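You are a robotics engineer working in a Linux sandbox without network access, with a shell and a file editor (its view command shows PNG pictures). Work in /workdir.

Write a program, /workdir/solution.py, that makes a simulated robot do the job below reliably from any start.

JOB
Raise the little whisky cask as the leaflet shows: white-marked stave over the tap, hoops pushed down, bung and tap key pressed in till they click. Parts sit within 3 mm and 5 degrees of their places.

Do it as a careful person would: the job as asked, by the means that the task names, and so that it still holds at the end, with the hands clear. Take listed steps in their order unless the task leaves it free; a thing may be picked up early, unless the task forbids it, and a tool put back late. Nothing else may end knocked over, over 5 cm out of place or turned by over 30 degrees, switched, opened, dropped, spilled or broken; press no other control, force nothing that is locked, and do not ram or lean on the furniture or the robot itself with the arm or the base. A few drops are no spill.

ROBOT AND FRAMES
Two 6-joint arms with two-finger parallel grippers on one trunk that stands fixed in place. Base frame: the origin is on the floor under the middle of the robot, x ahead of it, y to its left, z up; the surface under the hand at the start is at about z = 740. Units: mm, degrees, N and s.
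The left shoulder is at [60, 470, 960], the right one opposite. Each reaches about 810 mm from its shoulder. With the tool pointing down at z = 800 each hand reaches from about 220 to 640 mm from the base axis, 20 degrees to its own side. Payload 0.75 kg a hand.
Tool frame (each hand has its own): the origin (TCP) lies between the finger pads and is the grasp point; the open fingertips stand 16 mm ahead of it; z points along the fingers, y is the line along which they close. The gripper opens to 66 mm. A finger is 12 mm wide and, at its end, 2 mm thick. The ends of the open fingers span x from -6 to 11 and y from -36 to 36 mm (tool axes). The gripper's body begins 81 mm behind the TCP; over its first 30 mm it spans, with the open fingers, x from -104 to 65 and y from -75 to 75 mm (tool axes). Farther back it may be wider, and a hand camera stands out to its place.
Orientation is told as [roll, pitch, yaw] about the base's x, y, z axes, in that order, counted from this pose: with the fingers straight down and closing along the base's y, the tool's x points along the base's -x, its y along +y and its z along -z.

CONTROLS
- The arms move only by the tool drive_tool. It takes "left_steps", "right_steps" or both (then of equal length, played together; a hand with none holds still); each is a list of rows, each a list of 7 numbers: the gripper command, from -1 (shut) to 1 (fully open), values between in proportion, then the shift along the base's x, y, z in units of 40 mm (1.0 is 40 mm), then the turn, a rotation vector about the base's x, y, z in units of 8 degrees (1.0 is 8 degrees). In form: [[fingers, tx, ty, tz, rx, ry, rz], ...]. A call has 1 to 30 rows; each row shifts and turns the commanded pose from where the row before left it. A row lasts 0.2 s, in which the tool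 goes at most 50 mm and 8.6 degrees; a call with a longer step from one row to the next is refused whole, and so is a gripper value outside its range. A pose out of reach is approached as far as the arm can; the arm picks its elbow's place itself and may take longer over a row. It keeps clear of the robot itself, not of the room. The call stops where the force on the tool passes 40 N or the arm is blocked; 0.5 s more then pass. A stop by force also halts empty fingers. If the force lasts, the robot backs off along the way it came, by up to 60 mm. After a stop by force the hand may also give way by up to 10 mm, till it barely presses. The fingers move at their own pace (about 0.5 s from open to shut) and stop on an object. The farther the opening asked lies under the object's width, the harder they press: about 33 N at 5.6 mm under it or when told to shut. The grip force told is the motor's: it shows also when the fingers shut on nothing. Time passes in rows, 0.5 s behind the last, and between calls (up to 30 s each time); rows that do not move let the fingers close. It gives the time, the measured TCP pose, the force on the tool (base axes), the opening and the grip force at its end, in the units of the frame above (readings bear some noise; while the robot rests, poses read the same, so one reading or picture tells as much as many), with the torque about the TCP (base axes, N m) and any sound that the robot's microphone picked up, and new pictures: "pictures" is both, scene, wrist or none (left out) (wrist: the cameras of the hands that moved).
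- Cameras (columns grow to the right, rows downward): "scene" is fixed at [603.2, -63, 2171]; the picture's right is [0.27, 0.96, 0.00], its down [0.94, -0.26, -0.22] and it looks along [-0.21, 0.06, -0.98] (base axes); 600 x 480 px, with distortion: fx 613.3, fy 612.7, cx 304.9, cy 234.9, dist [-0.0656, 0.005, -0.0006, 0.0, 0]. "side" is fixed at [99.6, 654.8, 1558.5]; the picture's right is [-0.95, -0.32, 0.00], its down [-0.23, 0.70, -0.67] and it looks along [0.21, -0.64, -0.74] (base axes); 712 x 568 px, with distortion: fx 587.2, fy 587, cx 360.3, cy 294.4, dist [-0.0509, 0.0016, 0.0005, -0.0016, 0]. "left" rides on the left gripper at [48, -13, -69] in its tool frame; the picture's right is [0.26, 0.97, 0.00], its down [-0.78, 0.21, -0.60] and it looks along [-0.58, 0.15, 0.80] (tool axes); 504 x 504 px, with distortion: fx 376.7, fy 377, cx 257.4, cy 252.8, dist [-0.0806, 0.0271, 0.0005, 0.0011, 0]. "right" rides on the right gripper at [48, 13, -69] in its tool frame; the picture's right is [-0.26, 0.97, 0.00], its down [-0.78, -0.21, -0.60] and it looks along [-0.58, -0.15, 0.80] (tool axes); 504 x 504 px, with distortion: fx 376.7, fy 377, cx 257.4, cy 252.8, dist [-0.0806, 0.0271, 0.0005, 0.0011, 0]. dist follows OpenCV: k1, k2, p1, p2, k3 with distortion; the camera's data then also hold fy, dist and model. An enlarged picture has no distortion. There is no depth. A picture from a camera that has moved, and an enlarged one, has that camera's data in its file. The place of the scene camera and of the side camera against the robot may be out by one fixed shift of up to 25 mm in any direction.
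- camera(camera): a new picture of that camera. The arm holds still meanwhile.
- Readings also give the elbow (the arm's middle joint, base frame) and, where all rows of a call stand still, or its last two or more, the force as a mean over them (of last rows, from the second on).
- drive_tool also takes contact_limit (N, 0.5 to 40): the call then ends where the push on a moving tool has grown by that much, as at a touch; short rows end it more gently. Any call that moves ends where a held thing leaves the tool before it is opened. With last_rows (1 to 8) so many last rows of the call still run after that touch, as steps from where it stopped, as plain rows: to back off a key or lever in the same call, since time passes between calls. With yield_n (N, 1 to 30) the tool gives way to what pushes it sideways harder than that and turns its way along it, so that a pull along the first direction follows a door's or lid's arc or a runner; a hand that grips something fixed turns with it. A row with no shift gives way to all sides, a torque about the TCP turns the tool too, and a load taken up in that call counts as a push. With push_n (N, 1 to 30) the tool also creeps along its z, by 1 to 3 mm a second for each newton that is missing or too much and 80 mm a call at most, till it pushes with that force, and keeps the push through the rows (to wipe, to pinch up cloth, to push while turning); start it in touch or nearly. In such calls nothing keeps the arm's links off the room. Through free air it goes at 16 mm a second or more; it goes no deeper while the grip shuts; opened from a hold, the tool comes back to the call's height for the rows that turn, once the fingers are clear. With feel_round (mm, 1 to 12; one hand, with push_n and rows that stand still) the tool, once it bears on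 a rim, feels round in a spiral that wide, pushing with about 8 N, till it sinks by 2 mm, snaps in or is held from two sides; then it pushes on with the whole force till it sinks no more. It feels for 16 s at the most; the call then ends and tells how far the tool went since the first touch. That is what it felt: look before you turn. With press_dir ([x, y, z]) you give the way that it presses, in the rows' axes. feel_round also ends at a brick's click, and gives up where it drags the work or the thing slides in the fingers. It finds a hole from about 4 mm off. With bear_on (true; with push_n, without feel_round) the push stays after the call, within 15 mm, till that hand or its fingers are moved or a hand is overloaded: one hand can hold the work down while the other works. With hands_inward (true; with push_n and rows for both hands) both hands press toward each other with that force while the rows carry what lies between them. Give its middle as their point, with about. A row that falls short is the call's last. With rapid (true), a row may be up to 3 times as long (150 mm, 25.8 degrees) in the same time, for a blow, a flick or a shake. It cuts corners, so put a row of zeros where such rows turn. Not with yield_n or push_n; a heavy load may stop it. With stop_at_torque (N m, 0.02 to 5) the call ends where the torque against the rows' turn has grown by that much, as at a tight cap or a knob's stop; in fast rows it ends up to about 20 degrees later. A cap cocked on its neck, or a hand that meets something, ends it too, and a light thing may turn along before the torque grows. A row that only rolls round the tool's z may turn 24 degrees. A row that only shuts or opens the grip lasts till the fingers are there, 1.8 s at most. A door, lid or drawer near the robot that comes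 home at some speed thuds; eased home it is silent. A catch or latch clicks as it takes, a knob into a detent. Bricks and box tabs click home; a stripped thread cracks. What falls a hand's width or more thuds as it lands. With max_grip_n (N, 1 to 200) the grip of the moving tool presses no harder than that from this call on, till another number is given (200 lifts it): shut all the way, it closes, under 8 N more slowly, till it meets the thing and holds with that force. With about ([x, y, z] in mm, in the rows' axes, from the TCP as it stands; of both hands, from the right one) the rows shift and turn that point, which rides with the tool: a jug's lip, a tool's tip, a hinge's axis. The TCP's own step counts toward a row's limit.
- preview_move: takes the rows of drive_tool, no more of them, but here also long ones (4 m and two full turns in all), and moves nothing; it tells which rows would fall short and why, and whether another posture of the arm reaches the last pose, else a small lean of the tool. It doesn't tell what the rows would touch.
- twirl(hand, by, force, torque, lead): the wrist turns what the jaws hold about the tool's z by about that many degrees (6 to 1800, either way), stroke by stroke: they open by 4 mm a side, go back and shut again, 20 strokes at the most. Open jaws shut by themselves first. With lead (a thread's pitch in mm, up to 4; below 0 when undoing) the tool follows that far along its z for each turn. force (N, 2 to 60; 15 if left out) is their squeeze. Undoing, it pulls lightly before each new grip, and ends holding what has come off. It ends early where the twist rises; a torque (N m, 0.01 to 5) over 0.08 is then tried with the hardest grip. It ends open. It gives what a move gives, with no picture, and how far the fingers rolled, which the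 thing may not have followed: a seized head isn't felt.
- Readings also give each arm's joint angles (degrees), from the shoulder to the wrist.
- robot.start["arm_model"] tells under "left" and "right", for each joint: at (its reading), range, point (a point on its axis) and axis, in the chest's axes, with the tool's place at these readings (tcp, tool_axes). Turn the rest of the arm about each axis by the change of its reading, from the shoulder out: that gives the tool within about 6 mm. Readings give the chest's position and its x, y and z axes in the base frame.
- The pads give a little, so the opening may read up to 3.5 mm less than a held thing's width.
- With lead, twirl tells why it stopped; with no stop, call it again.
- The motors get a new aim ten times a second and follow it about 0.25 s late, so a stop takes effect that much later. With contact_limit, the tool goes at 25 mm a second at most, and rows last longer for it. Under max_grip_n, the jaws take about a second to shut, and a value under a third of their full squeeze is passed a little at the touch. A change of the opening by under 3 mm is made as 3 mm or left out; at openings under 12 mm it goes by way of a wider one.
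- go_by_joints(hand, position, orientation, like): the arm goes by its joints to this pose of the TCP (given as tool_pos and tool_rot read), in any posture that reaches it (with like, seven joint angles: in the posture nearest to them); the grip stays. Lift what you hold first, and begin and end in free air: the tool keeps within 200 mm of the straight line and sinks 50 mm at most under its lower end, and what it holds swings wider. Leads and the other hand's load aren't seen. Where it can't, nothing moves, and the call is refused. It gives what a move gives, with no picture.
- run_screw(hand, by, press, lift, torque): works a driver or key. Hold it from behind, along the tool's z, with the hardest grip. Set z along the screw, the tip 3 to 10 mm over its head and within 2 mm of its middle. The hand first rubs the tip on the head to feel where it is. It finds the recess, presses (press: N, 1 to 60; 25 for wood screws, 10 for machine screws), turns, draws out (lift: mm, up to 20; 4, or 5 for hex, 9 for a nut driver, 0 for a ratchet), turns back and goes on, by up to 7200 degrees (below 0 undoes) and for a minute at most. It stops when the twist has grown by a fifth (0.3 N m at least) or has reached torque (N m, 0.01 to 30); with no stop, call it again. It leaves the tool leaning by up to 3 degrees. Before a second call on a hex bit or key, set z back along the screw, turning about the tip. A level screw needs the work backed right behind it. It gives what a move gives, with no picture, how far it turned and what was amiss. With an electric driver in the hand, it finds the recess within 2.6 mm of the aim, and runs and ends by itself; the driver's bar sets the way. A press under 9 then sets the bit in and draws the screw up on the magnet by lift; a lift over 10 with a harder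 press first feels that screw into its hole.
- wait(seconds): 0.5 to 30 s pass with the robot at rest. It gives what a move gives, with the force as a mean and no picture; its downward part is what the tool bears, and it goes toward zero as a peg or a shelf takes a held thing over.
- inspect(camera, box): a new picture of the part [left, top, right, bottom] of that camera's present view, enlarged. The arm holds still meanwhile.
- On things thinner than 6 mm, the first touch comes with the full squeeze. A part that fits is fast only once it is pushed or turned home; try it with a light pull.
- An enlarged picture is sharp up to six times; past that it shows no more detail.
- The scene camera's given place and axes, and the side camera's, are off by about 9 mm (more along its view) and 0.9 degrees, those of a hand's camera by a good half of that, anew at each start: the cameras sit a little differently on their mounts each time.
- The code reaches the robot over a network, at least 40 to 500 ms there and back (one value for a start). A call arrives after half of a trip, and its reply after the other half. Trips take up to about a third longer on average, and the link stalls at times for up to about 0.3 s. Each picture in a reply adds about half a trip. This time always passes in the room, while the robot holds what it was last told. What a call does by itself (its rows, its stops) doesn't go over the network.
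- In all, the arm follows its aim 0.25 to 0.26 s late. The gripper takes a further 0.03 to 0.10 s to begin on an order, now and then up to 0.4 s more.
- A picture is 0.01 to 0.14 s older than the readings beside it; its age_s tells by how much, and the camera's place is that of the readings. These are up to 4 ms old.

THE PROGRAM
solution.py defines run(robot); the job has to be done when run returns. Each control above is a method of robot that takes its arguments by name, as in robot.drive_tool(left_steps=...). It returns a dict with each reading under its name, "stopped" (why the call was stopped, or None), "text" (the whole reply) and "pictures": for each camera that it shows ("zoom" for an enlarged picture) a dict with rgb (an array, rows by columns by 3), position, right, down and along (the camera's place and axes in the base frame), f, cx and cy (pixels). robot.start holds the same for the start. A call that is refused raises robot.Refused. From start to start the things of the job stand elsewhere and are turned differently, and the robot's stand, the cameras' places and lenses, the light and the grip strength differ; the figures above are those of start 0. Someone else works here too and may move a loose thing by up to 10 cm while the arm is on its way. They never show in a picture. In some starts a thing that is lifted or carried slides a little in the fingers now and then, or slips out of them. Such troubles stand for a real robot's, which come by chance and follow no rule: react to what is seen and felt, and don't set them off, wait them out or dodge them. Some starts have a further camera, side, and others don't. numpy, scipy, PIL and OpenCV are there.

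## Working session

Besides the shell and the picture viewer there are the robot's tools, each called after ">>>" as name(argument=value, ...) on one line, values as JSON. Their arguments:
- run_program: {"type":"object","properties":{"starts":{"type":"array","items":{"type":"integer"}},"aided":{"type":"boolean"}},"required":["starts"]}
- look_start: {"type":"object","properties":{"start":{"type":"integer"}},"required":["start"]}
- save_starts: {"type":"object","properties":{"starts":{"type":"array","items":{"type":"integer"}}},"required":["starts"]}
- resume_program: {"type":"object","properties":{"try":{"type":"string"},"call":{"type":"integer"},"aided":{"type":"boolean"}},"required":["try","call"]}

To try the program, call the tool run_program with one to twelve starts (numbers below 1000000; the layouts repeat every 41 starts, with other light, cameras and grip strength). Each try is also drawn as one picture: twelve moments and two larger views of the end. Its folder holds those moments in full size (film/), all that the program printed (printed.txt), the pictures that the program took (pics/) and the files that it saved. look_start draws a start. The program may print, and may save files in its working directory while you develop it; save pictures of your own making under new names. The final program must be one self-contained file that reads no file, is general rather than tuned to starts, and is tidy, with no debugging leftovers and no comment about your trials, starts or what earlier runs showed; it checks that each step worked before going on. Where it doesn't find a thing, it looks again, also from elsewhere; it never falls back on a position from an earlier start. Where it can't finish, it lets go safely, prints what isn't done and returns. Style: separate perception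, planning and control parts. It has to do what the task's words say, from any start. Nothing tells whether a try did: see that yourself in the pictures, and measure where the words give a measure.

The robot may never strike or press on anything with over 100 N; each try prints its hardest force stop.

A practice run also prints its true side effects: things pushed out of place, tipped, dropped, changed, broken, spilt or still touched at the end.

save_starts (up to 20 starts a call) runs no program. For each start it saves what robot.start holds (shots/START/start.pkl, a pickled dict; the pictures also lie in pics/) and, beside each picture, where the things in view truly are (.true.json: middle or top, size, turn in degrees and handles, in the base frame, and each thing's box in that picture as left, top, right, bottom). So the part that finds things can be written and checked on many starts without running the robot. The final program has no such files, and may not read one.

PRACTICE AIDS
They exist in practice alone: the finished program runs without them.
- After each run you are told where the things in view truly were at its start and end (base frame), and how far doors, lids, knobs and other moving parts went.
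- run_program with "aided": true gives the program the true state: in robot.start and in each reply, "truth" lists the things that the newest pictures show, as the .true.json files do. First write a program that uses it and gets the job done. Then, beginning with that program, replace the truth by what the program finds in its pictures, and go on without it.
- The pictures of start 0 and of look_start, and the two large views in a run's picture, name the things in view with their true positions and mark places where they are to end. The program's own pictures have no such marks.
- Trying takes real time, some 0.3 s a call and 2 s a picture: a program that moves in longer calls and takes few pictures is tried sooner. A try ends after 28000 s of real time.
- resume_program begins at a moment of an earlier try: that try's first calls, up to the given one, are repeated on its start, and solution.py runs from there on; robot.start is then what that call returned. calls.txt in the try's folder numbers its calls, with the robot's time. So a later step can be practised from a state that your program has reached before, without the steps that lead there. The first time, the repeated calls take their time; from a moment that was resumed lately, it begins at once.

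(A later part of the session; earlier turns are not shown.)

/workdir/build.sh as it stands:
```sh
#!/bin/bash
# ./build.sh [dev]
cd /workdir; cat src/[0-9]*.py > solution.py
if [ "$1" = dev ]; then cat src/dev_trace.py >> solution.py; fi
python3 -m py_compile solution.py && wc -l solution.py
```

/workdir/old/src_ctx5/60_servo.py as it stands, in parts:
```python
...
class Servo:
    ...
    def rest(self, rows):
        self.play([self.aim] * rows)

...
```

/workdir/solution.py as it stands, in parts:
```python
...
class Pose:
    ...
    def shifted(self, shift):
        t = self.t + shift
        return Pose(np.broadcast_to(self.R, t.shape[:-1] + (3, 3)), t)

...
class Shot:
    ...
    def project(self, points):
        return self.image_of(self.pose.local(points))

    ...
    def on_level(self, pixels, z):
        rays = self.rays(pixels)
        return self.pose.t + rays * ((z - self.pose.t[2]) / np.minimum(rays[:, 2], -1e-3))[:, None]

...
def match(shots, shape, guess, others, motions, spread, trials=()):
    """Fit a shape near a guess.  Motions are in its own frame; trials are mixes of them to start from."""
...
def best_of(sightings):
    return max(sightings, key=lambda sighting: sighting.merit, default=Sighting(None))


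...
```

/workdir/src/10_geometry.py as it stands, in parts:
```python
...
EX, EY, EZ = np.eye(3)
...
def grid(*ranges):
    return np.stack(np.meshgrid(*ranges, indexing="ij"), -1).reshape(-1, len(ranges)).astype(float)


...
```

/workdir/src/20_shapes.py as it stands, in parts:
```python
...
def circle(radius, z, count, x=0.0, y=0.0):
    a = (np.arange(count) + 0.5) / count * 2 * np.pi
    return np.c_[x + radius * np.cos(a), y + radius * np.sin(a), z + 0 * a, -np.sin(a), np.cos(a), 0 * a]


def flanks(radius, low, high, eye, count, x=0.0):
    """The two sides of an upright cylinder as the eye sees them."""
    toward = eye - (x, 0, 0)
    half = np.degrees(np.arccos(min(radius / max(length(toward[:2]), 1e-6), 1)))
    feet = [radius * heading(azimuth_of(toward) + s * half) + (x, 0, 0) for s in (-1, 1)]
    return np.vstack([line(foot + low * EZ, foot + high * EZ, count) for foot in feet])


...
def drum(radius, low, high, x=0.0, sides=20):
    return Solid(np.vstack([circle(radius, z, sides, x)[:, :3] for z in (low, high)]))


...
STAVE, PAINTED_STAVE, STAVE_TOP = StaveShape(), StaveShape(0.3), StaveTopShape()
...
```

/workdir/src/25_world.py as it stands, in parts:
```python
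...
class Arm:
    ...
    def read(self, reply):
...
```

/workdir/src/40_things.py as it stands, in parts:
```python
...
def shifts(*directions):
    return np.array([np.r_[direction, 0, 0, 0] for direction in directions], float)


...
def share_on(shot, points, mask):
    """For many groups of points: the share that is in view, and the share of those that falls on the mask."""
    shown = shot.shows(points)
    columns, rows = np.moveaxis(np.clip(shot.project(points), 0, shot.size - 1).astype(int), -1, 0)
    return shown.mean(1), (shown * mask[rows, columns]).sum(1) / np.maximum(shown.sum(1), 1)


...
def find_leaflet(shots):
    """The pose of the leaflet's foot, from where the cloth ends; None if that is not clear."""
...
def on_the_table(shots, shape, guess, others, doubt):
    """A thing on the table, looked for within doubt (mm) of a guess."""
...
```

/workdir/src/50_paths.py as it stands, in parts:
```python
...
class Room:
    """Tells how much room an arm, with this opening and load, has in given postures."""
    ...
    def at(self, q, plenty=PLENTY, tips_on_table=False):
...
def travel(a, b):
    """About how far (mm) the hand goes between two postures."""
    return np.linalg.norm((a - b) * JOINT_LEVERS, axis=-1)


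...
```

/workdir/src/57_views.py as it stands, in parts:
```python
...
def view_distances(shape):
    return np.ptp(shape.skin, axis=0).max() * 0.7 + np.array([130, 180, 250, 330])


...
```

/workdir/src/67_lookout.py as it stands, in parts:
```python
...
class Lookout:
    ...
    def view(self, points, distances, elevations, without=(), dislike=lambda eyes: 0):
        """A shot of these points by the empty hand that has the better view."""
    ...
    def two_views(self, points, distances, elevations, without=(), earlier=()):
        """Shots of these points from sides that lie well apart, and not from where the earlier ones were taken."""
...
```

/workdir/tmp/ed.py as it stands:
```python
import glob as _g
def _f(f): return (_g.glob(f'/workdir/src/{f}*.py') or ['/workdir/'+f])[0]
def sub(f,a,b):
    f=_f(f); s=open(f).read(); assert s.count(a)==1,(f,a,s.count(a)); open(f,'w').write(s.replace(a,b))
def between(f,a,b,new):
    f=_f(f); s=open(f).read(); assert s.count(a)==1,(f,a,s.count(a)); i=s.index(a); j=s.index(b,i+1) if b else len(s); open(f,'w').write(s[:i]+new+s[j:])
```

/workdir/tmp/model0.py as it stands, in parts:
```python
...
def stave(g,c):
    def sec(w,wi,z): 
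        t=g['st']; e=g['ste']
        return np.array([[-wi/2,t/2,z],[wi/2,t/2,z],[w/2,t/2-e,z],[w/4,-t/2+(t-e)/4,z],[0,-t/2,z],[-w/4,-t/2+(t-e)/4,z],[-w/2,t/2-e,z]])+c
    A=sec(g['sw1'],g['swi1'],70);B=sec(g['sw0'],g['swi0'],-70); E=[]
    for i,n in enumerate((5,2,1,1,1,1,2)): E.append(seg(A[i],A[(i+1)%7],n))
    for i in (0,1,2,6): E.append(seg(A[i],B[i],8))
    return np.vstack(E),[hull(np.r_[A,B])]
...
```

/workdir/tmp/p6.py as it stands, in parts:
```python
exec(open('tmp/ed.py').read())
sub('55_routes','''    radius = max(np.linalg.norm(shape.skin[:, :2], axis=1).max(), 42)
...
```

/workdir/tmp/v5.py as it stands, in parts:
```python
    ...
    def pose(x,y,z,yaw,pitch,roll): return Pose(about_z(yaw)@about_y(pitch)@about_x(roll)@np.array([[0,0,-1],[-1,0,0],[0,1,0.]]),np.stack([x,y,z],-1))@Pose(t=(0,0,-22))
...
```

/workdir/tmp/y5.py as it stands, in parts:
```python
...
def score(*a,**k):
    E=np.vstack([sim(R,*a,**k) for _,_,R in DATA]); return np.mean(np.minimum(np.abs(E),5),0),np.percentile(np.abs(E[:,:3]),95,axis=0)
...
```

```bash
cd /workdir && cat src/57_views.py; grep -n "def is_home" -B22 -A25 src/25_world.py
```

```text
# ======================================================================================
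# Planning: views, and pushes with the fingertips
# ======================================================================================

AIM_RAY = unit([0, -0.25, 1])


def view_postures(arm, centre, distances, elevations):
    """Postures in which the hand's camera looks at a point through the gap of the open fingers."""
    distance, elevation, azimuth, roll = grid(distances, elevations, np.arange(0, 360, 20), np.arange(0, 360, 30)).T
    R = about_z(azimuth) @ about_y(-90 - elevation) @ about_z(roll)
    cameras = Pose(R @ axes_from(AIM_RAY, EY).T, centre - R[..., 2] * distance[:, None])
    q = arm.joints_for(cameras @ arm.mount.inverse(), 8)
    return q[np.isfinite(q[:, 0])]


def view_distances(shape):
    return np.ptp(shape.skin, axis=0).max() * 0.7 + np.array([130, 180, 250, 330])


def sameness(eyes, shots):
    """A cost for camera places near those of earlier shots."""
    return sum(12 * np.maximum(150 - np.linalg.norm(eyes - shot.pose.t, axis=1), 0) for shot in shots)


def best_view(room, points, solids, distances, elevations, dislike):
    """(cost, posture) for a near view of these points with few of them hidden; dislike rates the camera's places."""
    arm, centre = room.arm, points.mean(0)
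    postures = view_postures(arm, centre, distances, elevations)
    if not len(postures):
        return np.inf, None
    eyes = (arm.tool_at(postures) @ arm.mount).t
    costs = 0.5 * travel(postures, arm.q) + 4 * np.linalg.norm(eyes - centre, axis=1) + dislike(eyes)
    costs += 200 * strain(postures) + 8 * np.maximum(np.abs(postures[:, 3]) - 70, 0)
    order = np.argsort(costs)[:700]
    order = order[room.at(postures[order]) > 25]
    order = order[np.sort(np.unique(np.round(eyes[order]), axis=0, return_index=True)[1])][:50]
    totals = [costs[k] + 2500 * (1 - unhidden(points, eyes[k], solids).mean()) for k in order]
    return (min(totals), postures[order[np.argmin(totals)]]) if totals else (np.inf, None)


Push = collections.namedtuple("Push", "kind cost point outward depth arm tool", defaults=(None, None))
# The shut fingers touch with their very edge, hook over a stave's top, or stand with their end across a hoop's rim.
BY_EDGE, BY_HOOK, BY_END = "edge", "hook", "end"
GUIDED_BELOW = CASK_TOP - 6


def waiting_pose(push, tool):
    out, up = (22, 12) if push.kind == BY_EDGE else (7, 24)
    return tool.shifted(out * push.outward + up * EZ)


def pushing_pose(arm, push, solids):
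    """(cost, tool) for the shut fingers to touch a push's point from outside, as steeply as can be."""
    tilts = {BY_EDGE: np.arange(15, 71, 5), BY_HOOK: np.arange(-55, 16, 10), BY_END: np.arange(-5, 36, 10)}[push.kind]
    swivel, tilt, roll = grid(span(75, 15), tilts, np.arange(0, 360, 15)).T
    R = about_z(azimuth_of(push.outward) + swivel) @ about_y(tilt) @ about_z(roll) @ FINGERS_DOWN
    ends, roots = (box_corners(*section) @ R.swapaxes(-1, -2) for section in ((-1.7, 8, -2, 2, 16.4), (-18.9, 17.6, -22.3, 22.3, -31)))
    if push.kind == BY_HOOK:
        share = (ends[..., 2].min(1, keepdims=True) + 5 - ends[..., 2]) / np.maximum((roots - ends)[..., 2], 1)
        ends = ends + (roots - ends) * share[..., None]
    proud = ends @ push.outward - (ends @ push.outward).min(1, keepdims=True)
    weights = np.exp(-proud * (push.kind != BY_END))[..., None]
    tools = Pose(R, push.point - (ends * weights).sum(1) / weights.sum(1))
    before, after = tools.shifted(4 * push.outward + 6 * EZ), tools.shifted(-3 * push.outward - 12 * EZ)
    postures = arm.joints_for(Pose.stack([before, waiting_pose(push, tools), after]), 5)
    awkward = 10 - np.sort(proud)[:, 2] if push.kind == BY_END else np.sort(proud)[:, 1]
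    costs = np.nan_to_num((tilt / 30) ** 2 + 0.3 * awkward + strain(postures).max(0), nan=np.inf)
    order = np.argsort(costs)[:np.isfinite(costs).sum()]
    room = Room(arm, solids, 0)
    for some in np.array_split(order, len(order) // 100 + 1) if len(order) else ():
        free = some[(room.at(postures[0, some], 8) > 2.5) & (room.at(postures[1, some], 20) > 12)]
        if len(free):
            return costs[free[0]], tools[free[0]]
    return np.inf, None


def handiest_push(world, pushes, without):
    """One of the pushes, with the arm and the tool's pose for it; None if none is within reach."""
    solids, options = world.solids(without) + [LOOSE_LAYER], []
    for push, arm in itertools.product(pushes, world.arms):
        cost, tool = pushing_pose(arm, push, solids)
        if tool is not None:
            options.append(push._replace(cost=push.cost + cost, arm=arm, tool=tool))
    return min(options, key=lambda push: push.cost, default=None)


def leaning_push(world, stave):
    """The push that lays a stave onto the liner: best where the liner backs it, else just over its tipping point."""
    outward, top = unit(stave.home.t * (1, 1, 0)), (0, -STAVE.THICKNESS / 2, STAVE.LENGTH)
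    return handiest_push(world, [Push(BY_EDGE, 0, stave.pose(STAVE.CHEST), outward, stave.stands_off() + 4),
                                 Push(BY_HOOK, 6, stave.pose(top), outward, (stave.pose(top) - stave.home(top)) @ outward + 1)], [])


def driving_push(world, hoop, futile):
    """The next push on a hoop's rim.  The hoop rocks: its middle sinks by a third of the push's depth, and its far side rises."""
    above, pushes = hoop.pose.t[2] - hoop.home.t[2], []
    for outward in map(heading, range(0, 360, 30)):
        across = unit(outward @ hoop.pose.R * (1, 1, 0))
        rim = hoop.pose(across * hoop.shape.top_radius + hoop.shape.HEIGHT * EZ)
        rise = hoop.pose.R[2] @ across * hoop.shape.radius
        hold = CASK_TOP - hoop.pose.t[2] + rise
        depth = min(1.3 * above + 0.75 * rise, 1.6 * (rise + 8), max(3 * hold - 8, 5))
        cost = -0.8 * rise + sum(3 * max(outward @ push.outward, 0) ** 4 for push in futile)
        if rim[2] < GUIDED_BELOW:
            pushes.append(Push(BY_EDGE, cost, cask_radius(rim[2]) * outward + rim[2] * EZ, outward, depth))
        elif rim[2] - CASK_TOP > max(4, depth - 6):
            pushes.append(Push(BY_END, cost, rim - outward, outward, rim[2] - CASK_TOP))
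        else:
            pushes.append(Push(BY_EDGE, cost, rim - 0.8 * outward, outward, depth))
    return handiest_push(world, [push for push in pushes if push.depth > 1.5], [hoop])
70-        return self.centre[2] < 45
71-
72-    def has_arrived(self):
73-        """Whether it is at its home, but for being pushed the last of the way."""
74-        if self.pose is None:
75-            return False
76-        offset = self.home.local(self.pose.t)
77-        if self.shape is STAVE:
78-            return groove_place(self.pose) is not None and abs(offset[0]) < 3.5 and length(offset[1:]) < 5
79-        if self.shape in HOOPS:
80-            rim = self.over_the_staves()
81-            return length(offset[:2]) < (12 if rim.max() < 1.5 else 1.6) and not self.on_table and rim.mean() < -0.8
82-        return length(offset[:2]) < 4 and abs(offset[2]) < (3 if self.shape is LID else 14) and self.pose.R[2, 2] > 0.98
83-
84-    def over_the_staves(self):
85-        """How high points of a hoop's lower edge are over the staves' tops."""
86-        return self.pose(circle(self.shape.radius, 0, 12)[:, :3])[:, 2] - CASK_TOP
87-
88-    def stands_off(self):
89-        """How far a stave's upper part is from the liner."""
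90-        return STAVE.CHEST[1] - self.home.local(self.pose(STAVE.CHEST))[1]
91-
92:    def is_home(self, height=1.5, angle=3.3):
93-        """Whether it sits at its place, with something to spare."""
94-        if not self.has_arrived():
95-            return False
96-        if self.shape is STAVE:
97-            return self.stands_off() < 2.5
98-        offset = self.home.inverse() @ self.pose
99-        twist = abs(wrap(azimuth_of(offset.R[:, 0]), 180)) if self.shape is KEY else 0
100-        return offset.t[2] < height and max(twist, angle_between(offset.R[:, 2], EZ)) < angle
101-
102-    def solids(self):
103-        return [] if self.pose is None else [solid.placed(self.pose) for solid in self.shape.solids]
104-
105-
106-class Arm:
107-    """One arm: its readings, what it holds, and the calibration that turns readings into true poses."""
108-
109-    def __init__(self, hand, start):
110-        self.hand, self.chain = hand, Chain(hand, start)
111-        self.offsets, self.mount, self.stand = np.zeros(6), Pose(), USUAL_STAND
112-        self.held, self.grip = None, None
113-        self.read(start)
114-
115-    def read(self, reply):
116-        told = self.chain.joints_of(reply[self.hand + "_joint angles"])
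117-        pose = pose_from_reading(reply[self.hand + "_tool_pos"], reply[self.hand + "_tool_rot"])
```

```bash
cd /workdir && cp -r src old/src_ctx12; sed -n 1,40p src/10_geometry.py; sed -n 1,69p src/25_world.py; sed -n 150,190p src/25_world.py
```

```text
"""Raise a small whisky cask: twelve staves, three hoops, lid, bung and tap key.

Parts of this file: geometry, the arms' kinematics, shapes of the things, perception,
planning, control, and the steps of the job.  Units are mm, degrees and N.
"""
import collections
import contextlib
import copy
import functools
import itertools

import cv2
import numpy as np
from scipy.sparse.csgraph import dijkstra
from scipy.spatial import ConvexHull
from scipy.spatial.distance import cdist
from scipy.spatial.transform import Rotation

cv2.setNumThreads(1)

# ======================================================================================
# Geometry
# ======================================================================================

EX, EY, EZ = np.eye(3)
RAD = np.pi / 180


def unit(v):
    v = np.asarray(v, float)
    return v / np.maximum(np.linalg.norm(v, axis=-1, keepdims=True), 1e-12)


def length(v):
    return float(np.linalg.norm(v))


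def wrap(angle, period=360.0):
    return (angle + period / 2) % period - period / 2


# ======================================================================================
# What is known of the bench and the arms
# ======================================================================================
# The bench's frame has its origin on the table under the cask's axis; the tap points along -x.

BASE_POSE = standing(0, 0, 0, 180)
RACK_POSE = standing(11.0, 135.9, 0)
HOLDER_POSE = standing(-15.6, -305.6, 0)
FIXTURES = [(BASE, BASE_POSE), (RACK, RACK_POSE), (HOLDER, HOLDER_POSE)]
FIXTURE_SOLIDS = [solid.placed(pose) for shape, pose in FIXTURES for solid in shape.solids]
USUAL_STAND = standing(-400, 0, -TABLE)
TABLE_CORNER = np.array([-196.0, -366.0])
LOOSE_LAYER = block(-900, 900, -900, 900, -200, 42)
# The neighbouring work on the table, the wall lamps to the right and to the left, and the wall.
KEEP_OUT = [block(-160, 700, 395, 1200, 0, 150), block(120, 700, -500, -315, 365, 560), block(145, 700, 335, 900, 415, 620),
            block(420, 900, -900, 1200, 0, 900)]
PLATE = block(-500, 117, -700, 700, -400, -126.5)
LEAFLET_WIDTH = 425.0
LIMB = drum(45, -30, 330, sides=8)
BALLS_PER_LIMB = 7
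ARM_BASE_RADIUS = 130.0
LEAN = 5.0
CASK_TOP = 202.3


def stave_seat(place, lift=0.0, out=0.0, lean=LEAN):
    """A stave's pose at one of the twelve places, counted from the tap; lift goes along the liner."""
    inner_edge = Pose(about_x(-lean), (0, -BASE.FOOT_APOTHEM - out + lift * np.tan(LEAN * RAD), BASE.FLOOR + lift))
    return standing(0, 0, 0, 270 + 30 * place) @ inner_edge @ Pose(t=(0, -STAVE.THICKNESS / 2, 0))


def leaflet_solid(width):
    return Solid([(x, y, z) for y in (-width / 2, width / 2) for x, z in ((-6, 0), (150, 330), (300, 330), (300, 0))])


def alike(shape, pose):
    """The poses that look the same as this one."""
    return [pose @ Pose(about_z(angle)) for angle in range(0, 360, shape.period)]


def table_grid(spacing):
    return grid(np.arange(-200, 265, spacing), np.arange(-372, 405, spacing), [0])


def cask_radius(z):
    return 66.03 - (z - BASE.FLOOR) * np.tan(LEAN * RAD)


def groove_place(pose):
    """The place at which a stave with this pose stands, or None if it is not at the groove."""
    if length(pose.t[:2]) < 80 and pose.t[2] > 50 and pose.R[2, 2] > 0.9:
        return round((azimuth_of(pose.t) - 180) / 30) % 12
    return None


class Thing:
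    """A loose part and the pose in which it is to end.  Its pose is None while nobody knows where it is."""

    def __init__(self, name, shape, home=None, pose=None):
        self.name, self.shape, self.home, self.pose = name, shape, home, pose
        self.looks, self.sure, self.failed_grips = shape, pose is not None, []

    @property
    def centre(self):
        return self.pose(self.shape.skin.mean(0))

    @property
    def on_table(self):
    def plate_gap(self, q):
        """How far the hand keeps from the plate that the arms stand on, as the robot itself reckons it."""
        balls = hand_balls(30)[hand_balls(30)[:, 3] > 0]
        return (PLATE.gap(self.chain.tool(q)(balls[:, :3]) - self.chain.shoulder * (1, 0, 1)) - balls[:, 3]).min(-1)

    def solids(self):
        """The hand and the limbs, as far as they hide things."""
        joints = self.stand(self.chain.links(self.q + self.offsets)[1])
        limbs = [LIMB.placed(Pose(axes_from(joints[a + 1] - joints[a], (0.1, 1, 0.2)), joints[a])) for a in (1, 2)]
        return limbs + [solid.placed(self.tool) for solid in hand_solids(round(self.width))]


class World:
    """The arms and the parts.  A grip is the tool's pose in the frame of the thing it holds."""

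    def __init__(self, start):
        self.arms = [Arm(hand, start) for hand in HANDS]
        self.staves = [Thing("stave", STAVE, pose=RACK_POSE @ RACK.slot(index)) for index in range(12)]
        self.hoops = [Thing(size + " hoop", shape, standing(0, 0, z))
                      for size, shape, z in zip(("large", "medium", "small"), HOOPS, (95.7, 135.7, 175.5))]
        self.lid = Thing("lid", LID, standing(0, 0, CASK_TOP - LID.UNDERSIDE))
        self.bung = Thing("bung", BUNG, self.lid.home.shifted((LID.TOP - BUNG.SHANK + 1.2) * EZ))
        self.key = Thing("tap key", KEY, standing(-BASE.TAP_X, 0, BASE.TAP_TOP - KEY.SHANK, 90))
        self.loose = self.hoops + [self.lid, self.bung, self.key]
        self.things = self.staves + self.loose
        self.leaflet = leaflet_solid(720).placed(standing(195, 0, 0))
        self.clicked = False

    def other(self, arm):
        return self.arms[1 - self.arms.index(arm)]

    def shoulders(self):
        return np.array([arm.stand(arm.chain.shoulder) for arm in self.arms])

    def solids(self, without=()):
        left, right = self.shoulders()
        plate = PLATE.placed(Pose(axes_from(EZ, left - right), (left + right) / 2))
        parts = [solid for thing in self.things if thing not in without for solid in thing.solids()]
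        return FIXTURE_SOLIDS + [plate, self.leaflet] + parts
```

```bash
cd /workdir && cat src/[0-9]*.py > /tmp/final.py && python3 - <<'E'
import ast,re,collections
s=open('/tmp/final.py').read(); t=ast.parse(s)
words=collections.Counter(re.findall(r'[A-Za-z_]\w*',re.sub(r'""".*?"""','',s,flags=re.S)))
names=set()
for n in ast.walk(t):
    if isinstance(n,(ast.FunctionDef,ast.ClassDef)): names.add(n.name)
    if isinstance(n,ast.Name) and isinstance(n.ctx,ast.Store): names.add(n.id)
    if isinstance(n,ast.Attribute) and isinstance(n.ctx,ast.Store): names.add(n.attr)
    if isinstance(n,ast.alias): names.add(n.asname or n.name)
print('used once:',sorted(n for n in names if words[n]<2))
for n in ast.walk(t):
    if isinstance(n,ast.FunctionDef):
        loads={x.id for x in ast.walk(n) if isinstance(x,ast.Name) and isinstance(x.ctx,ast.Load)}
        st={x.id for x in ast.walk(n) if isinstance(x,ast.Name) and isinstance(x.ctx,ast.Store)}|{a.arg for a in n.args.args}
        u=st-loads-{'_','self'}
        if u: print(n.name,u)
print('longest',sorted((len(l),i+1) for i,l in enumerate(s.split('\n')))[-6:], sum(len(l)>130 for l in s.split('\n')))
E
grep -n "#" /tmp/final.py | grep -v "=====" | cut -c1-170; grep -n -i "truth\|open(\|pickle\|print(\|trial\|debug\|start [0-9]" /tmp/final.py | cut -c1-150
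```

```text
used once: ['__call__', '__getitem__', '__matmul__', '__slots__', 'run']
edges {'eye'}
edges {'eye'}
longest [(139, 2331), (140, 2316), (140, 2388), (142, 1281), (146, 2101), (147, 412)] 25
22:# Geometry
147:# Kinematics
212:# Shapes of the things, each in its own frame
514:# What is known of the bench and the arms
516:# The bench's frame has its origin on the table under the cask's axis; the tap points along -x.
526:# The neighbouring work on the table, the wall lamps to the right and to the left, and the wall.
703:# Perception: pictures, and the fitting of shapes to their edges
1015:# Perception: finding the bench, and calibrating the arms on it
1131:# Perception: where the loose things are
1367:# Planning: clearance and free paths
1464:# Planning: grips, and routes from station to station
1470:# A rough grip catches a thing by its corners, which only does for moving it about on the table.
1755:# Planning: views, and pushes with the fingertips
1796:# The shut fingers touch with their very edge, hook over a stave's top, or stand with their end across a hoop's rim.
1867:# Control: moving the soft arms
2019:# Control: what one hand can do
2267:# Control: taking the cameras to where they see things
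2422:# The job
1154:def match(shots, shape, guess, others, motions, spread, trials=()):
1155:    """Fit a shape near a guess.  Motions are in its own frame; trials are mixes of them to start from."""
1158:    if len(trials):
1159:        trials, scores = np.pad(trials, ((0, 0), (0, len(motions) - trials.shape[1]))), np.zeros(len(trials))
1163:            scores += edge_scores(shot, own, guess.moved(trials @ motions), 2.0)[0]
1164:        step = trials[np.argmax(scores - 0.01 * np.abs(scores).max() * np.linalg.norm(trials / spread, axis=1))]
1265:    trials = grid(span(doubt, step), span(doubt, step), [0] if is_round else span(12, 3))
1267:                  (doubt, doubt, 0.01 if is_round else 8, 0.4, 0.2, 0.2), trials)
1280:    motions, trials = np.vstack([shifts(EX, EY, EZ), swing(EX), swing(EY)]), grid(span(9, 1.5), span(9, 1.5))
1282:                          others, motions, (6, 6, 3, 3, 3), trials) for rest in rests)
1291:    spread, trials = (3, 0.6, 0.4, 0.6, 2, 0.15), grid(span(4, 1), span(1, 0.33))
1296:    other = best_of(match(shots, shape, guess, others, IN_GROOVE, spread, trials) for guess in guesses)
1314:        trials = grid(span(5, 1), span(tilt, 1.5), span(tilt, 1.5), span(15 if shape is KEY else 0, 3))
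1315:        return match(shots, shape, guess, others, motions, spread, trials)
1360:        trials = grid(span(3, 1.5), [0], [0], span(10, 1)), grid(swings, [0], span(3, 1.5), span(10, 1), span(4, 1))
1362:        trials = grid(swings), grid(swings, span(6, 1.2), span(6, 1.2))
1363:    swung, slid = (match(shots, shape, arm.held.pose, others, motions, spread, some) for some in trials)
2506:                print("Trying again:", mishap)
2587:                print("Trying again:", mishap)
2603:                    print(f"Stopped, as {mishap}. Not done: {', '.join(name for name, _ in self.to_do)}.")
```

```bash
cd /workdir && grep -n "class LidShape" -A38 src/20_shapes.py | cut -c1-150; for d in runs/02[3468]_* runs/033_*; do awk '/before pressing in the bung/{f=1} /before pressing in the tap/{f=0} f&&/lowered/{printf "%s%s%s%s ", $4,$5,$6,$7} f&&/at_rest bung 2/&&/home/{sub(/.*home/,""); split($0,a,","); printf "%s,%s,%s ", a[1],a[2],a[3]} END{print ""}' $d/log.txt; done | grep . | awk '{print}' | sed 's/, /,/g' | python3 -c "
import sys,re,math
rows=[]
for l in sys.stdin:
    m=re.findall(r' \[([-\d.]+),([-\d.]+),([-\d.]+)',l)
    if m: rows.append((max(math.hypot(float(a),float(b)) for a,b,c in m),l.strip()))
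print(len(rows))
for r in sorted(rows)[-8:]: print(round(r[0],1),r[1][:150])"
```

```text
195:class LidShape(Shape):
196-    """A disc on a spigot, with a brass collar round the bung's hole."""
197-    RADIUS, UNDERSIDE, FACE, COLLAR, TOP, period = 55.8, 8.4, 18.2, 15.8, 34.0, 15
198-
199-    def __init__(self):
200-        self.fixed_edges = np.vstack([circle(self.RADIUS, self.FACE, 60), circle(self.COLLAR, self.TOP, 24), circle(9.3, self.TOP, 16),
201-                                      circle(self.RADIUS, self.UNDERSIDE, 30), circle(self.COLLAR, self.FACE, 24)])
202-        self.solids = [drum(43, 0, self.UNDERSIDE), drum(self.RADIUS, self.UNDERSIDE, self.FACE, sides=36), drum(self.COLLAR, self.FACE, self.TOP)
203-        self.skin = np.vstack([solid.corners[::2] for solid in self.solids[:2]])
204-
205-    def edges(self, eye):
206-        return np.vstack([self.fixed_edges, flanks(self.COLLAR, self.FACE, self.TOP, eye, 4)])
207-
208-
209-class BungShape(Shape):
210-    """A cork shank under a dark, bevelled head; the origin is at the shank's tip."""
211-    SHANK, BEVEL, TOP, RADIUS, period = 15.2, 28.0, 31.0, 14.0, 15
212-
213-    def __init__(self):
214-        head = np.vstack([circle(self.RADIUS, self.SHANK, 28), circle(self.RADIUS, self.BEVEL, 28), circle(11, self.TOP, 24)])
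215-        self.fixed_edges = np.vstack([head, circle(9, 2.5, 14)])
216-        self.solids = [Solid(head[::2, :3]), drum(9, 2.5, self.SHANK)]
217-        self.skin = np.vstack([head[::4, :3], circle(8, 0, 8)[:, :3]])
218-        self.rests = [Pose(), self.tipped(69.5, 8.0), self.tipped(90, self.RADIUS)]
219-
220-    def edges(self, eye):
221-        return np.vstack([self.fixed_edges, flanks(self.RADIUS, self.SHANK, self.BEVEL, eye, 5), flanks(9, 2.5, self.SHANK, eye, 5)])
222-
223-
224-class KeyShape(Shape):
225-    """Shank, flange and paddle, along z from the shank's tip; the paddle's width lies along x."""
226-    SHANK, FLANGE, TOP, WIDTH, THICKNESS, ROUNDING, period = 18.0, 23.0, 39.5, 37.2, 6.6, 2.0, 180
227-
228-    def __init__(self):
229-        self.middle = (self.FLANGE + self.TOP) / 2 * EZ
230-        self.half = np.array([self.WIDTH, self.THICKNESS, self.TOP - self.FLANGE]) / 2
231-        self.fixed_edges = np.vstack([circle(4.0, 0, 14), circle(7.3, self.SHANK, 20), circle(7.3, self.FLANGE, 14)])
232-        paddle = self.middle + (self.half - 0.5) * np.array(list(itertools.product((-1, 1), repeat=3)))
233-        self.solids = [drum(4.9, 1, self.SHANK, sides=12), drum(7.3, self.SHANK, self.FLANGE, sides=14), Solid(paddle)]
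50
0.9 True[0.8,0.3,-1.1,[-0.0,-0.5,6.8 [0.9,-0.3,-0.1
1.0 True[0.3,0.8,2.1,[-0.2,-0.5,9.8 [-0.2,1.0,0.1
1.2 True[0.6,0.3,1.3,[0.2,0.4,8.8 [1.2,-0.0,0.7
1.2 True[0.6,0.9,1.4,[0.9,0.6,9.4 [0.8,-0.9,-0.4
1.2 True[-0.6,0.7,1.7,[-0.1,0.6,9.6 [1.2,-0.2,-0.0
1.3 True[0.7,0.4,1.8,[0.4,0.0,9.7 [1.2,0.6,2.4 [0.8,-0.5,0.3
1.6 True[-0.2,1.4,1.2,[1.1,1.1,9.0 [1.2,-1.0,-0.0
1.6 False[0.3,1.6,3.8,True[0.8,0.7,1.2,[-0.9,0.7,8.7 [-1.3,1.0,-0.4
```

```bash
cd /workdir && grep -n '.\{133,\}' src/[0-9]*.py | cut -c5-
```

```text
20_shapes.py:123:                       drum(self.TAP_RADIUS, self.TAP_BOTTOM, self.TAP_TOP, self.TAP_X), drum(5, 50, self.TAP_BOTTOM, self.TAP_X, 8)]
20_shapes.py:179:        self.fixed_edges = np.vstack([outline(top, 6), circle(9.9, self.TOP, 10, self.BUNG_X), circle(5.8, self.TOP, 6, self.KEY_X)])
20_shapes.py:200:        self.fixed_edges = np.vstack([circle(self.RADIUS, self.FACE, 60), circle(self.COLLAR, self.TOP, 24), circle(9.3, self.TOP, 16),
20_shapes.py:202:        self.solids = [drum(43, 0, self.UNDERSIDE), drum(self.RADIUS, self.UNDERSIDE, self.FACE, sides=36), drum(self.COLLAR, self.FACE, self.TOP)]
20_shapes.py:221:        return np.vstack([self.fixed_edges, flanks(self.RADIUS, self.SHANK, self.BEVEL, eye, 5), flanks(9, 2.5, self.SHANK, eye, 5)])
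20_shapes.py:292:        balls += [(*finger_point(x, d, z, side, width), 16) for x, d, z in ((-8, 18, -46), (10, 18, -46), (-14, 24, -68), (12, 24, -68))]
30_pictures.py:307:    fit = fit_edges([(shot, edges)], nominal.t, (7, 7, 7, 0.5, 0.5, 0.5), (8, 6, 4, 3, 2, 2), start=np.r_[shifts[score.argmax()], 0, 0, 0])
40_things.py:67:    spots = spots[share_on(shot, spots[:, None] + circle(radius + 12, level, 12)[:, :3], shot.off_cloth * shot.over_table)[1] < 0.65]
40_things.py:97:    return [Pose(R[best], t[best]) for best in peaks(scores, np.c_[t, 12 * R[:, :, 2], 40 * R[:, 2]], 12, count) if scores[best] > 0.15]
40_things.py:146:    return [Pose(turn(tilt * np.cross(EZ, low)), height * EZ + tilt / 7 * low) for low in map(heading, np.arange(count) * 360 / count)]
40_things.py:154:    found = best_of(match(shots, shape, rest.shifted(shots[0].on_level(shots[0].project(guess([middle])), rest(middle)[2])[0] - rest(middle)),
55_routes.py:170:                least[some] = np.minimum(least[some], Room(arm, solids, gap).at(postures[stage, some], 8, tips_on_table=True) - less)
57_views.py:58:    ends, roots = (box_corners(*section) @ R.swapaxes(-1, -2) for section in ((-1.7, 8, -2, 2, 16.4), (-18.9, 17.6, -22.3, 22.3, -31)))
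65_hands.py:86:            costs = travel(postures, arm.q) + 50 * faults + 2000 * tools.R[:, 2, 2] + 3 * np.linalg.norm(arm.stand(tools.t) - (x, y, 130), axis=1)
67_lookout.py:43:            shots = self.two_views(np.array([stave.pose(STAVE.LENGTH * EZ) for stave in staves]), (270, 340), (55, 70), staves, shots)
67_lookout.py:51:                foot = find_leaflet([self.view(grid([170], (y - 80, y + 80), [5]), (350, 420), (55, 70)) for y in (-200, -40, 120)] + shots)
67_lookout.py:66:                shots.append(self.view(thing.pose(thing.shape.skin[::3]), view_distances(thing.shape), (10, 25, 40, 55), [thing], dislike))
67_lookout.py:123:            likely = best_of(on_the_table([shot], thing.shape, guess, others, 3) for guess in guesses if cdist([guess.t], known).min() > 12)
67_lookout.py:130:            rivals = [rival for rival in things if rival.pose is None and (rival is thing or {rival.shape, thing.shape} <= {*HOOPS})]
```

```bash
cd /workdir && python3 - <<'E'
exec(open('tmp/ed.py').read())
def brk(f,a,b,indent): sub(f,a+' '+b,a+'\n'+' '*indent+b)
brk('20_','self.TAP_TOP, self.TAP_X),','drum(5, 50, self.TAP_BOTTOM',23)
brk('20_','circle(9.9, self.TOP, 10, self.BUNG_X),','circle(5.8',38)
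sub('20_','''circle(self.COLLAR, self.TOP, 24), circle(9.3, self.TOP, 16),
                                      circle(self.RADIUS, self.UNDERSIDE, 30), circle(self.COLLAR, self.FACE, 24)])''','''circle(self.COLLAR, self.TOP, 24),
                                      circle(9.3, self.TOP, 16), circle(self.RADIUS, self.UNDERSIDE, 30),
                                      circle(self.COLLAR, self.FACE, 24)])''')
brk('20_','sides=36),','drum(self.COLLAR, self.FACE, self.TOP)]',23)
brk('20_','self.BEVEL, eye, 5),','flanks(9, 2.5',26)
brk('20_','side, width), 16)','for x, d, z in ((-8, 18',18)
brk('30_','(8, 6, 4, 3, 2, 2),','start=np.r_[shifts[score.argmax()]',20)
sub('40_','''    spots = spots[share_on(shot, spots[:, None] + circle(radius + 12, level, 12)[:, :3], shot.off_cloth * shot.over_table)[1] < 0.65]''','''    surroundings = spots[:, None] + circle(radius + 12, level, 12)[:, :3]
    spots = spots[share_on(shot, surroundings, shot.off_cloth * shot.over_table)[1] < 0.65]''')
brk('40_','40 * R[:, 2]], 12, count)','if scores[best] > 0.15]',12)
brk('40_','height * EZ + tilt / 7 * low)','for low in map(heading',12)
sub('55_','''                least[some] = np.minimum(least[some], Room(arm, solids, gap).at(postures[stage, some], 8, tips_on_table=True) - less)''','''                room = Room(arm, solids, gap).at(postures[stage, some], 8, tips_on_table=True)
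                least[some] = np.minimum(least[some], room - less)''')
brk('57_','@ R.swapaxes(-1, -2)','for section in ((-1.7',19)
sub('65_','''            costs = travel(postures, arm.q) + 50 * faults + 2000 * tools.R[:, 2, 2] + 3 * np.linalg.norm(arm.stand(tools.t) - (x, y, 130), axis=1)''','''            distances = np.linalg.norm(arm.stand(tools.t) - (x, y, 130), axis=1)
            costs = travel(postures, arm.q) + 50 * faults + 2000 * tools.R[:, 2, 2] + 3 * distances''')
sub('67_','''            shots = self.two_views(np.array([stave.pose(STAVE.LENGTH * EZ) for stave in staves]), (270, 340), (55, 70), staves, shots)''','''            tops = np.array([stave.pose(STAVE.LENGTH * EZ) for stave in staves])
            shots = self.two_views(tops, (270, 340), (55, 70), staves, shots)''')
sub('67_','''                foot = find_leaflet([self.view(grid([170], (y - 80, y + 80), [5]), (350, 420), (55, 70)) for y in (-200, -40, 120)] + shots)''','''                more = [self.view(grid([170], (y - 80, y + 80), [5]), (350, 420), (55, 70)) for y in (-200, -40, 120)]
                foot = find_leaflet(more + shots)''')
sub('67_','''                shots.append(self.view(thing.pose(thing.shape.skin[::3]), view_distances(thing.shape), (10, 25, 40, 55), [thing], dislike))''','''                points = thing.pose(thing.shape.skin[::3])
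                shots.append(self.view(points, view_distances(thing.shape), (10, 25, 40, 55), [thing], dislike))''')
brk('67_','on_the_table([shot], thing.shape, guess, others, 3)','for guess in guesses if cdist',29)
brk('67_','rivals = [rival for rival in things','if rival.pose is None',22)
E
sed -n 148,162p src/40_things.py
```

```text
    return [Pose(turn(tilt * np.cross(EZ, low)), height * EZ + tilt / 7 * low)
            for low in map(heading, np.arange(count) * 360 / count)]


def propped_up(shots, shape, guess, others):
    """A ring or a disc that has fallen onto something, about where the first shot shows the guess."""
    radius, middle = np.linalg.norm(shape.skin[:, :2], axis=1).max(), shape.skin.mean(0)
    rests = [standing(0, 0, RACK.TOP)] + [rest for tilt in (8, 15, 23) for rest in askew(radius * np.sin(tilt * RAD), tilt, 12)]
    motions, trials = np.vstack([shifts(EX, EY, EZ), swing(EX), swing(EY)]), grid(span(9, 1.5), span(9, 1.5))
    found = best_of(match(shots, shape, rest.shifted(shots[0].on_level(shots[0].project(guess([middle])), rest(middle)[2])[0] - rest(middle)),
                          others, motions, (6, 6, 3, 3, 3), trials) for rest in rests)
    return Sighting(found.pose, found.support, found.count, contrast(shots, shape, found.pose, others))


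IN_GROOVE = np.vstack([shifts(EX), swing(EX), shifts(EZ, EY), swing(EZ), swing(EY)])
```

```bash
cd /workdir && python3 - <<'E'
exec(open('tmp/ed.py').read())
sub('40_','''    found = best_of(match(shots, shape, rest.shifted(shots[0].on_level(shots[0].project(guess([middle])), rest(middle)[2])[0] - rest(middle)),
                          others, motions, (6, 6, 3, 3, 3), trials) for rest in rests)
''','''    pixel = shots[0].project(guess([middle]))
    guesses = [rest.shifted(shots[0].on_level(pixel, rest(middle)[2])[0] - rest(middle)) for rest in rests]
    found = best_of(match(shots, shape, pose, others, motions, (6, 6, 3, 3, 3), trials) for pose in guesses)
''')
E
./build.sh && diff <(cat old/src_ctx12/[0-9]*.py | python3 -c "import ast,sys; print(ast.unparse(ast.parse(sys.stdin.read())))") <(python3 -c "import ast; print(ast.unparse(ast.parse(open('solution.py').read())))") | cut -c1-190; timeout 300 python3 tmp/mock.py -r 27; tail -5 solution.py
```

```text
2629 solution.py
1059c1059,1060
<     spots = spots[share_on(shot, spots[:, None] + circle(radius + 12, level, 12)[:, :3], shot.off_cloth * shot.over_table)[1] < 0.65]
---
>     surroundings = spots[:, None] + circle(radius + 12, level, 12)[:, :3]
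>     spots = spots[share_on(shot, surroundings, shot.off_cloth * shot.over_table)[1] < 0.65]
1137c1138,1140
<     found = best_of((match(shots, shape, rest.shifted(shots[0].on_level(shots[0].project(guess([middle])), rest(middle)[2])[0] - rest(middle)), others, motions, (6, 6, 3, 3, 3), trials) fo
---
>     pixel = shots[0].project(guess([middle]))
>     guesses = [rest.shifted(shots[0].on_level(pixel, rest(middle)[2])[0] - rest(middle)) for rest in rests]
>     found = best_of((match(shots, shape, pose, others, motions, (6, 6, 3, 3, 3), trials) for pose in guesses))
1438c1441,1442
<                 least[some] = np.minimum(least[some], Room(arm, solids, gap).at(postures[stage, some], 8, tips_on_table=True) - less)
---
>                 room = Room(arm, solids, gap).at(postures[stage, some], 8, tips_on_table=True)
>                 least[some] = np.minimum(least[some], room - less)
1857c1861,1862
<             costs = travel(postures, arm.q) + 50 * faults + 2000 * tools.R[:, 2, 2] + 3 * np.linalg.norm(arm.stand(tools.t) - (x, y, 130), axis=1)
---
>             distances = np.linalg.norm(arm.stand(tools.t) - (x, y, 130), axis=1)
>             costs = travel(postures, arm.q) + 50 * faults + 2000 * tools.R[:, 2, 2] + 3 * distances
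2058c2063,2064
<             shots = self.two_views(np.array([stave.pose(STAVE.LENGTH * EZ) for stave in staves]), (270, 340), (55, 70), staves, shots)
---
>             tops = np.array([stave.pose(STAVE.LENGTH * EZ) for stave in staves])
>             shots = self.two_views(tops, (270, 340), (55, 70), staves, shots)
2066c2072,2073
<                 foot = find_leaflet([self.view(grid([170], (y - 80, y + 80), [5]), (350, 420), (55, 70)) for y in (-200, -40, 120)] + shots)
---
>                 more = [self.view(grid([170], (y - 80, y + 80), [5]), (350, 420), (55, 70)) for y in (-200, -40, 120)]
>                 foot = find_leaflet(more + shots)
2079c2086,2087
<                 shots.append(self.view(thing.pose(thing.shape.skin[::3]), view_distances(thing.shape), (10, 25, 40, 55), [thing], dislike))
---
>                 points = thing.pose(thing.shape.skin[::3])
>                 shots.append(self.view(points, view_distances(thing.shape), (10, 25, 40, 55), [thing], dislike))
27 sim 1370 cpu 81 staves 14 lar:r11 med:r11 sma:l11 lid:l20 bun:r20 bun:r20 tap:r0 tap:r38 tap:l15
            hand.park()


def run(robot):
    Cooper(robot).work()
```

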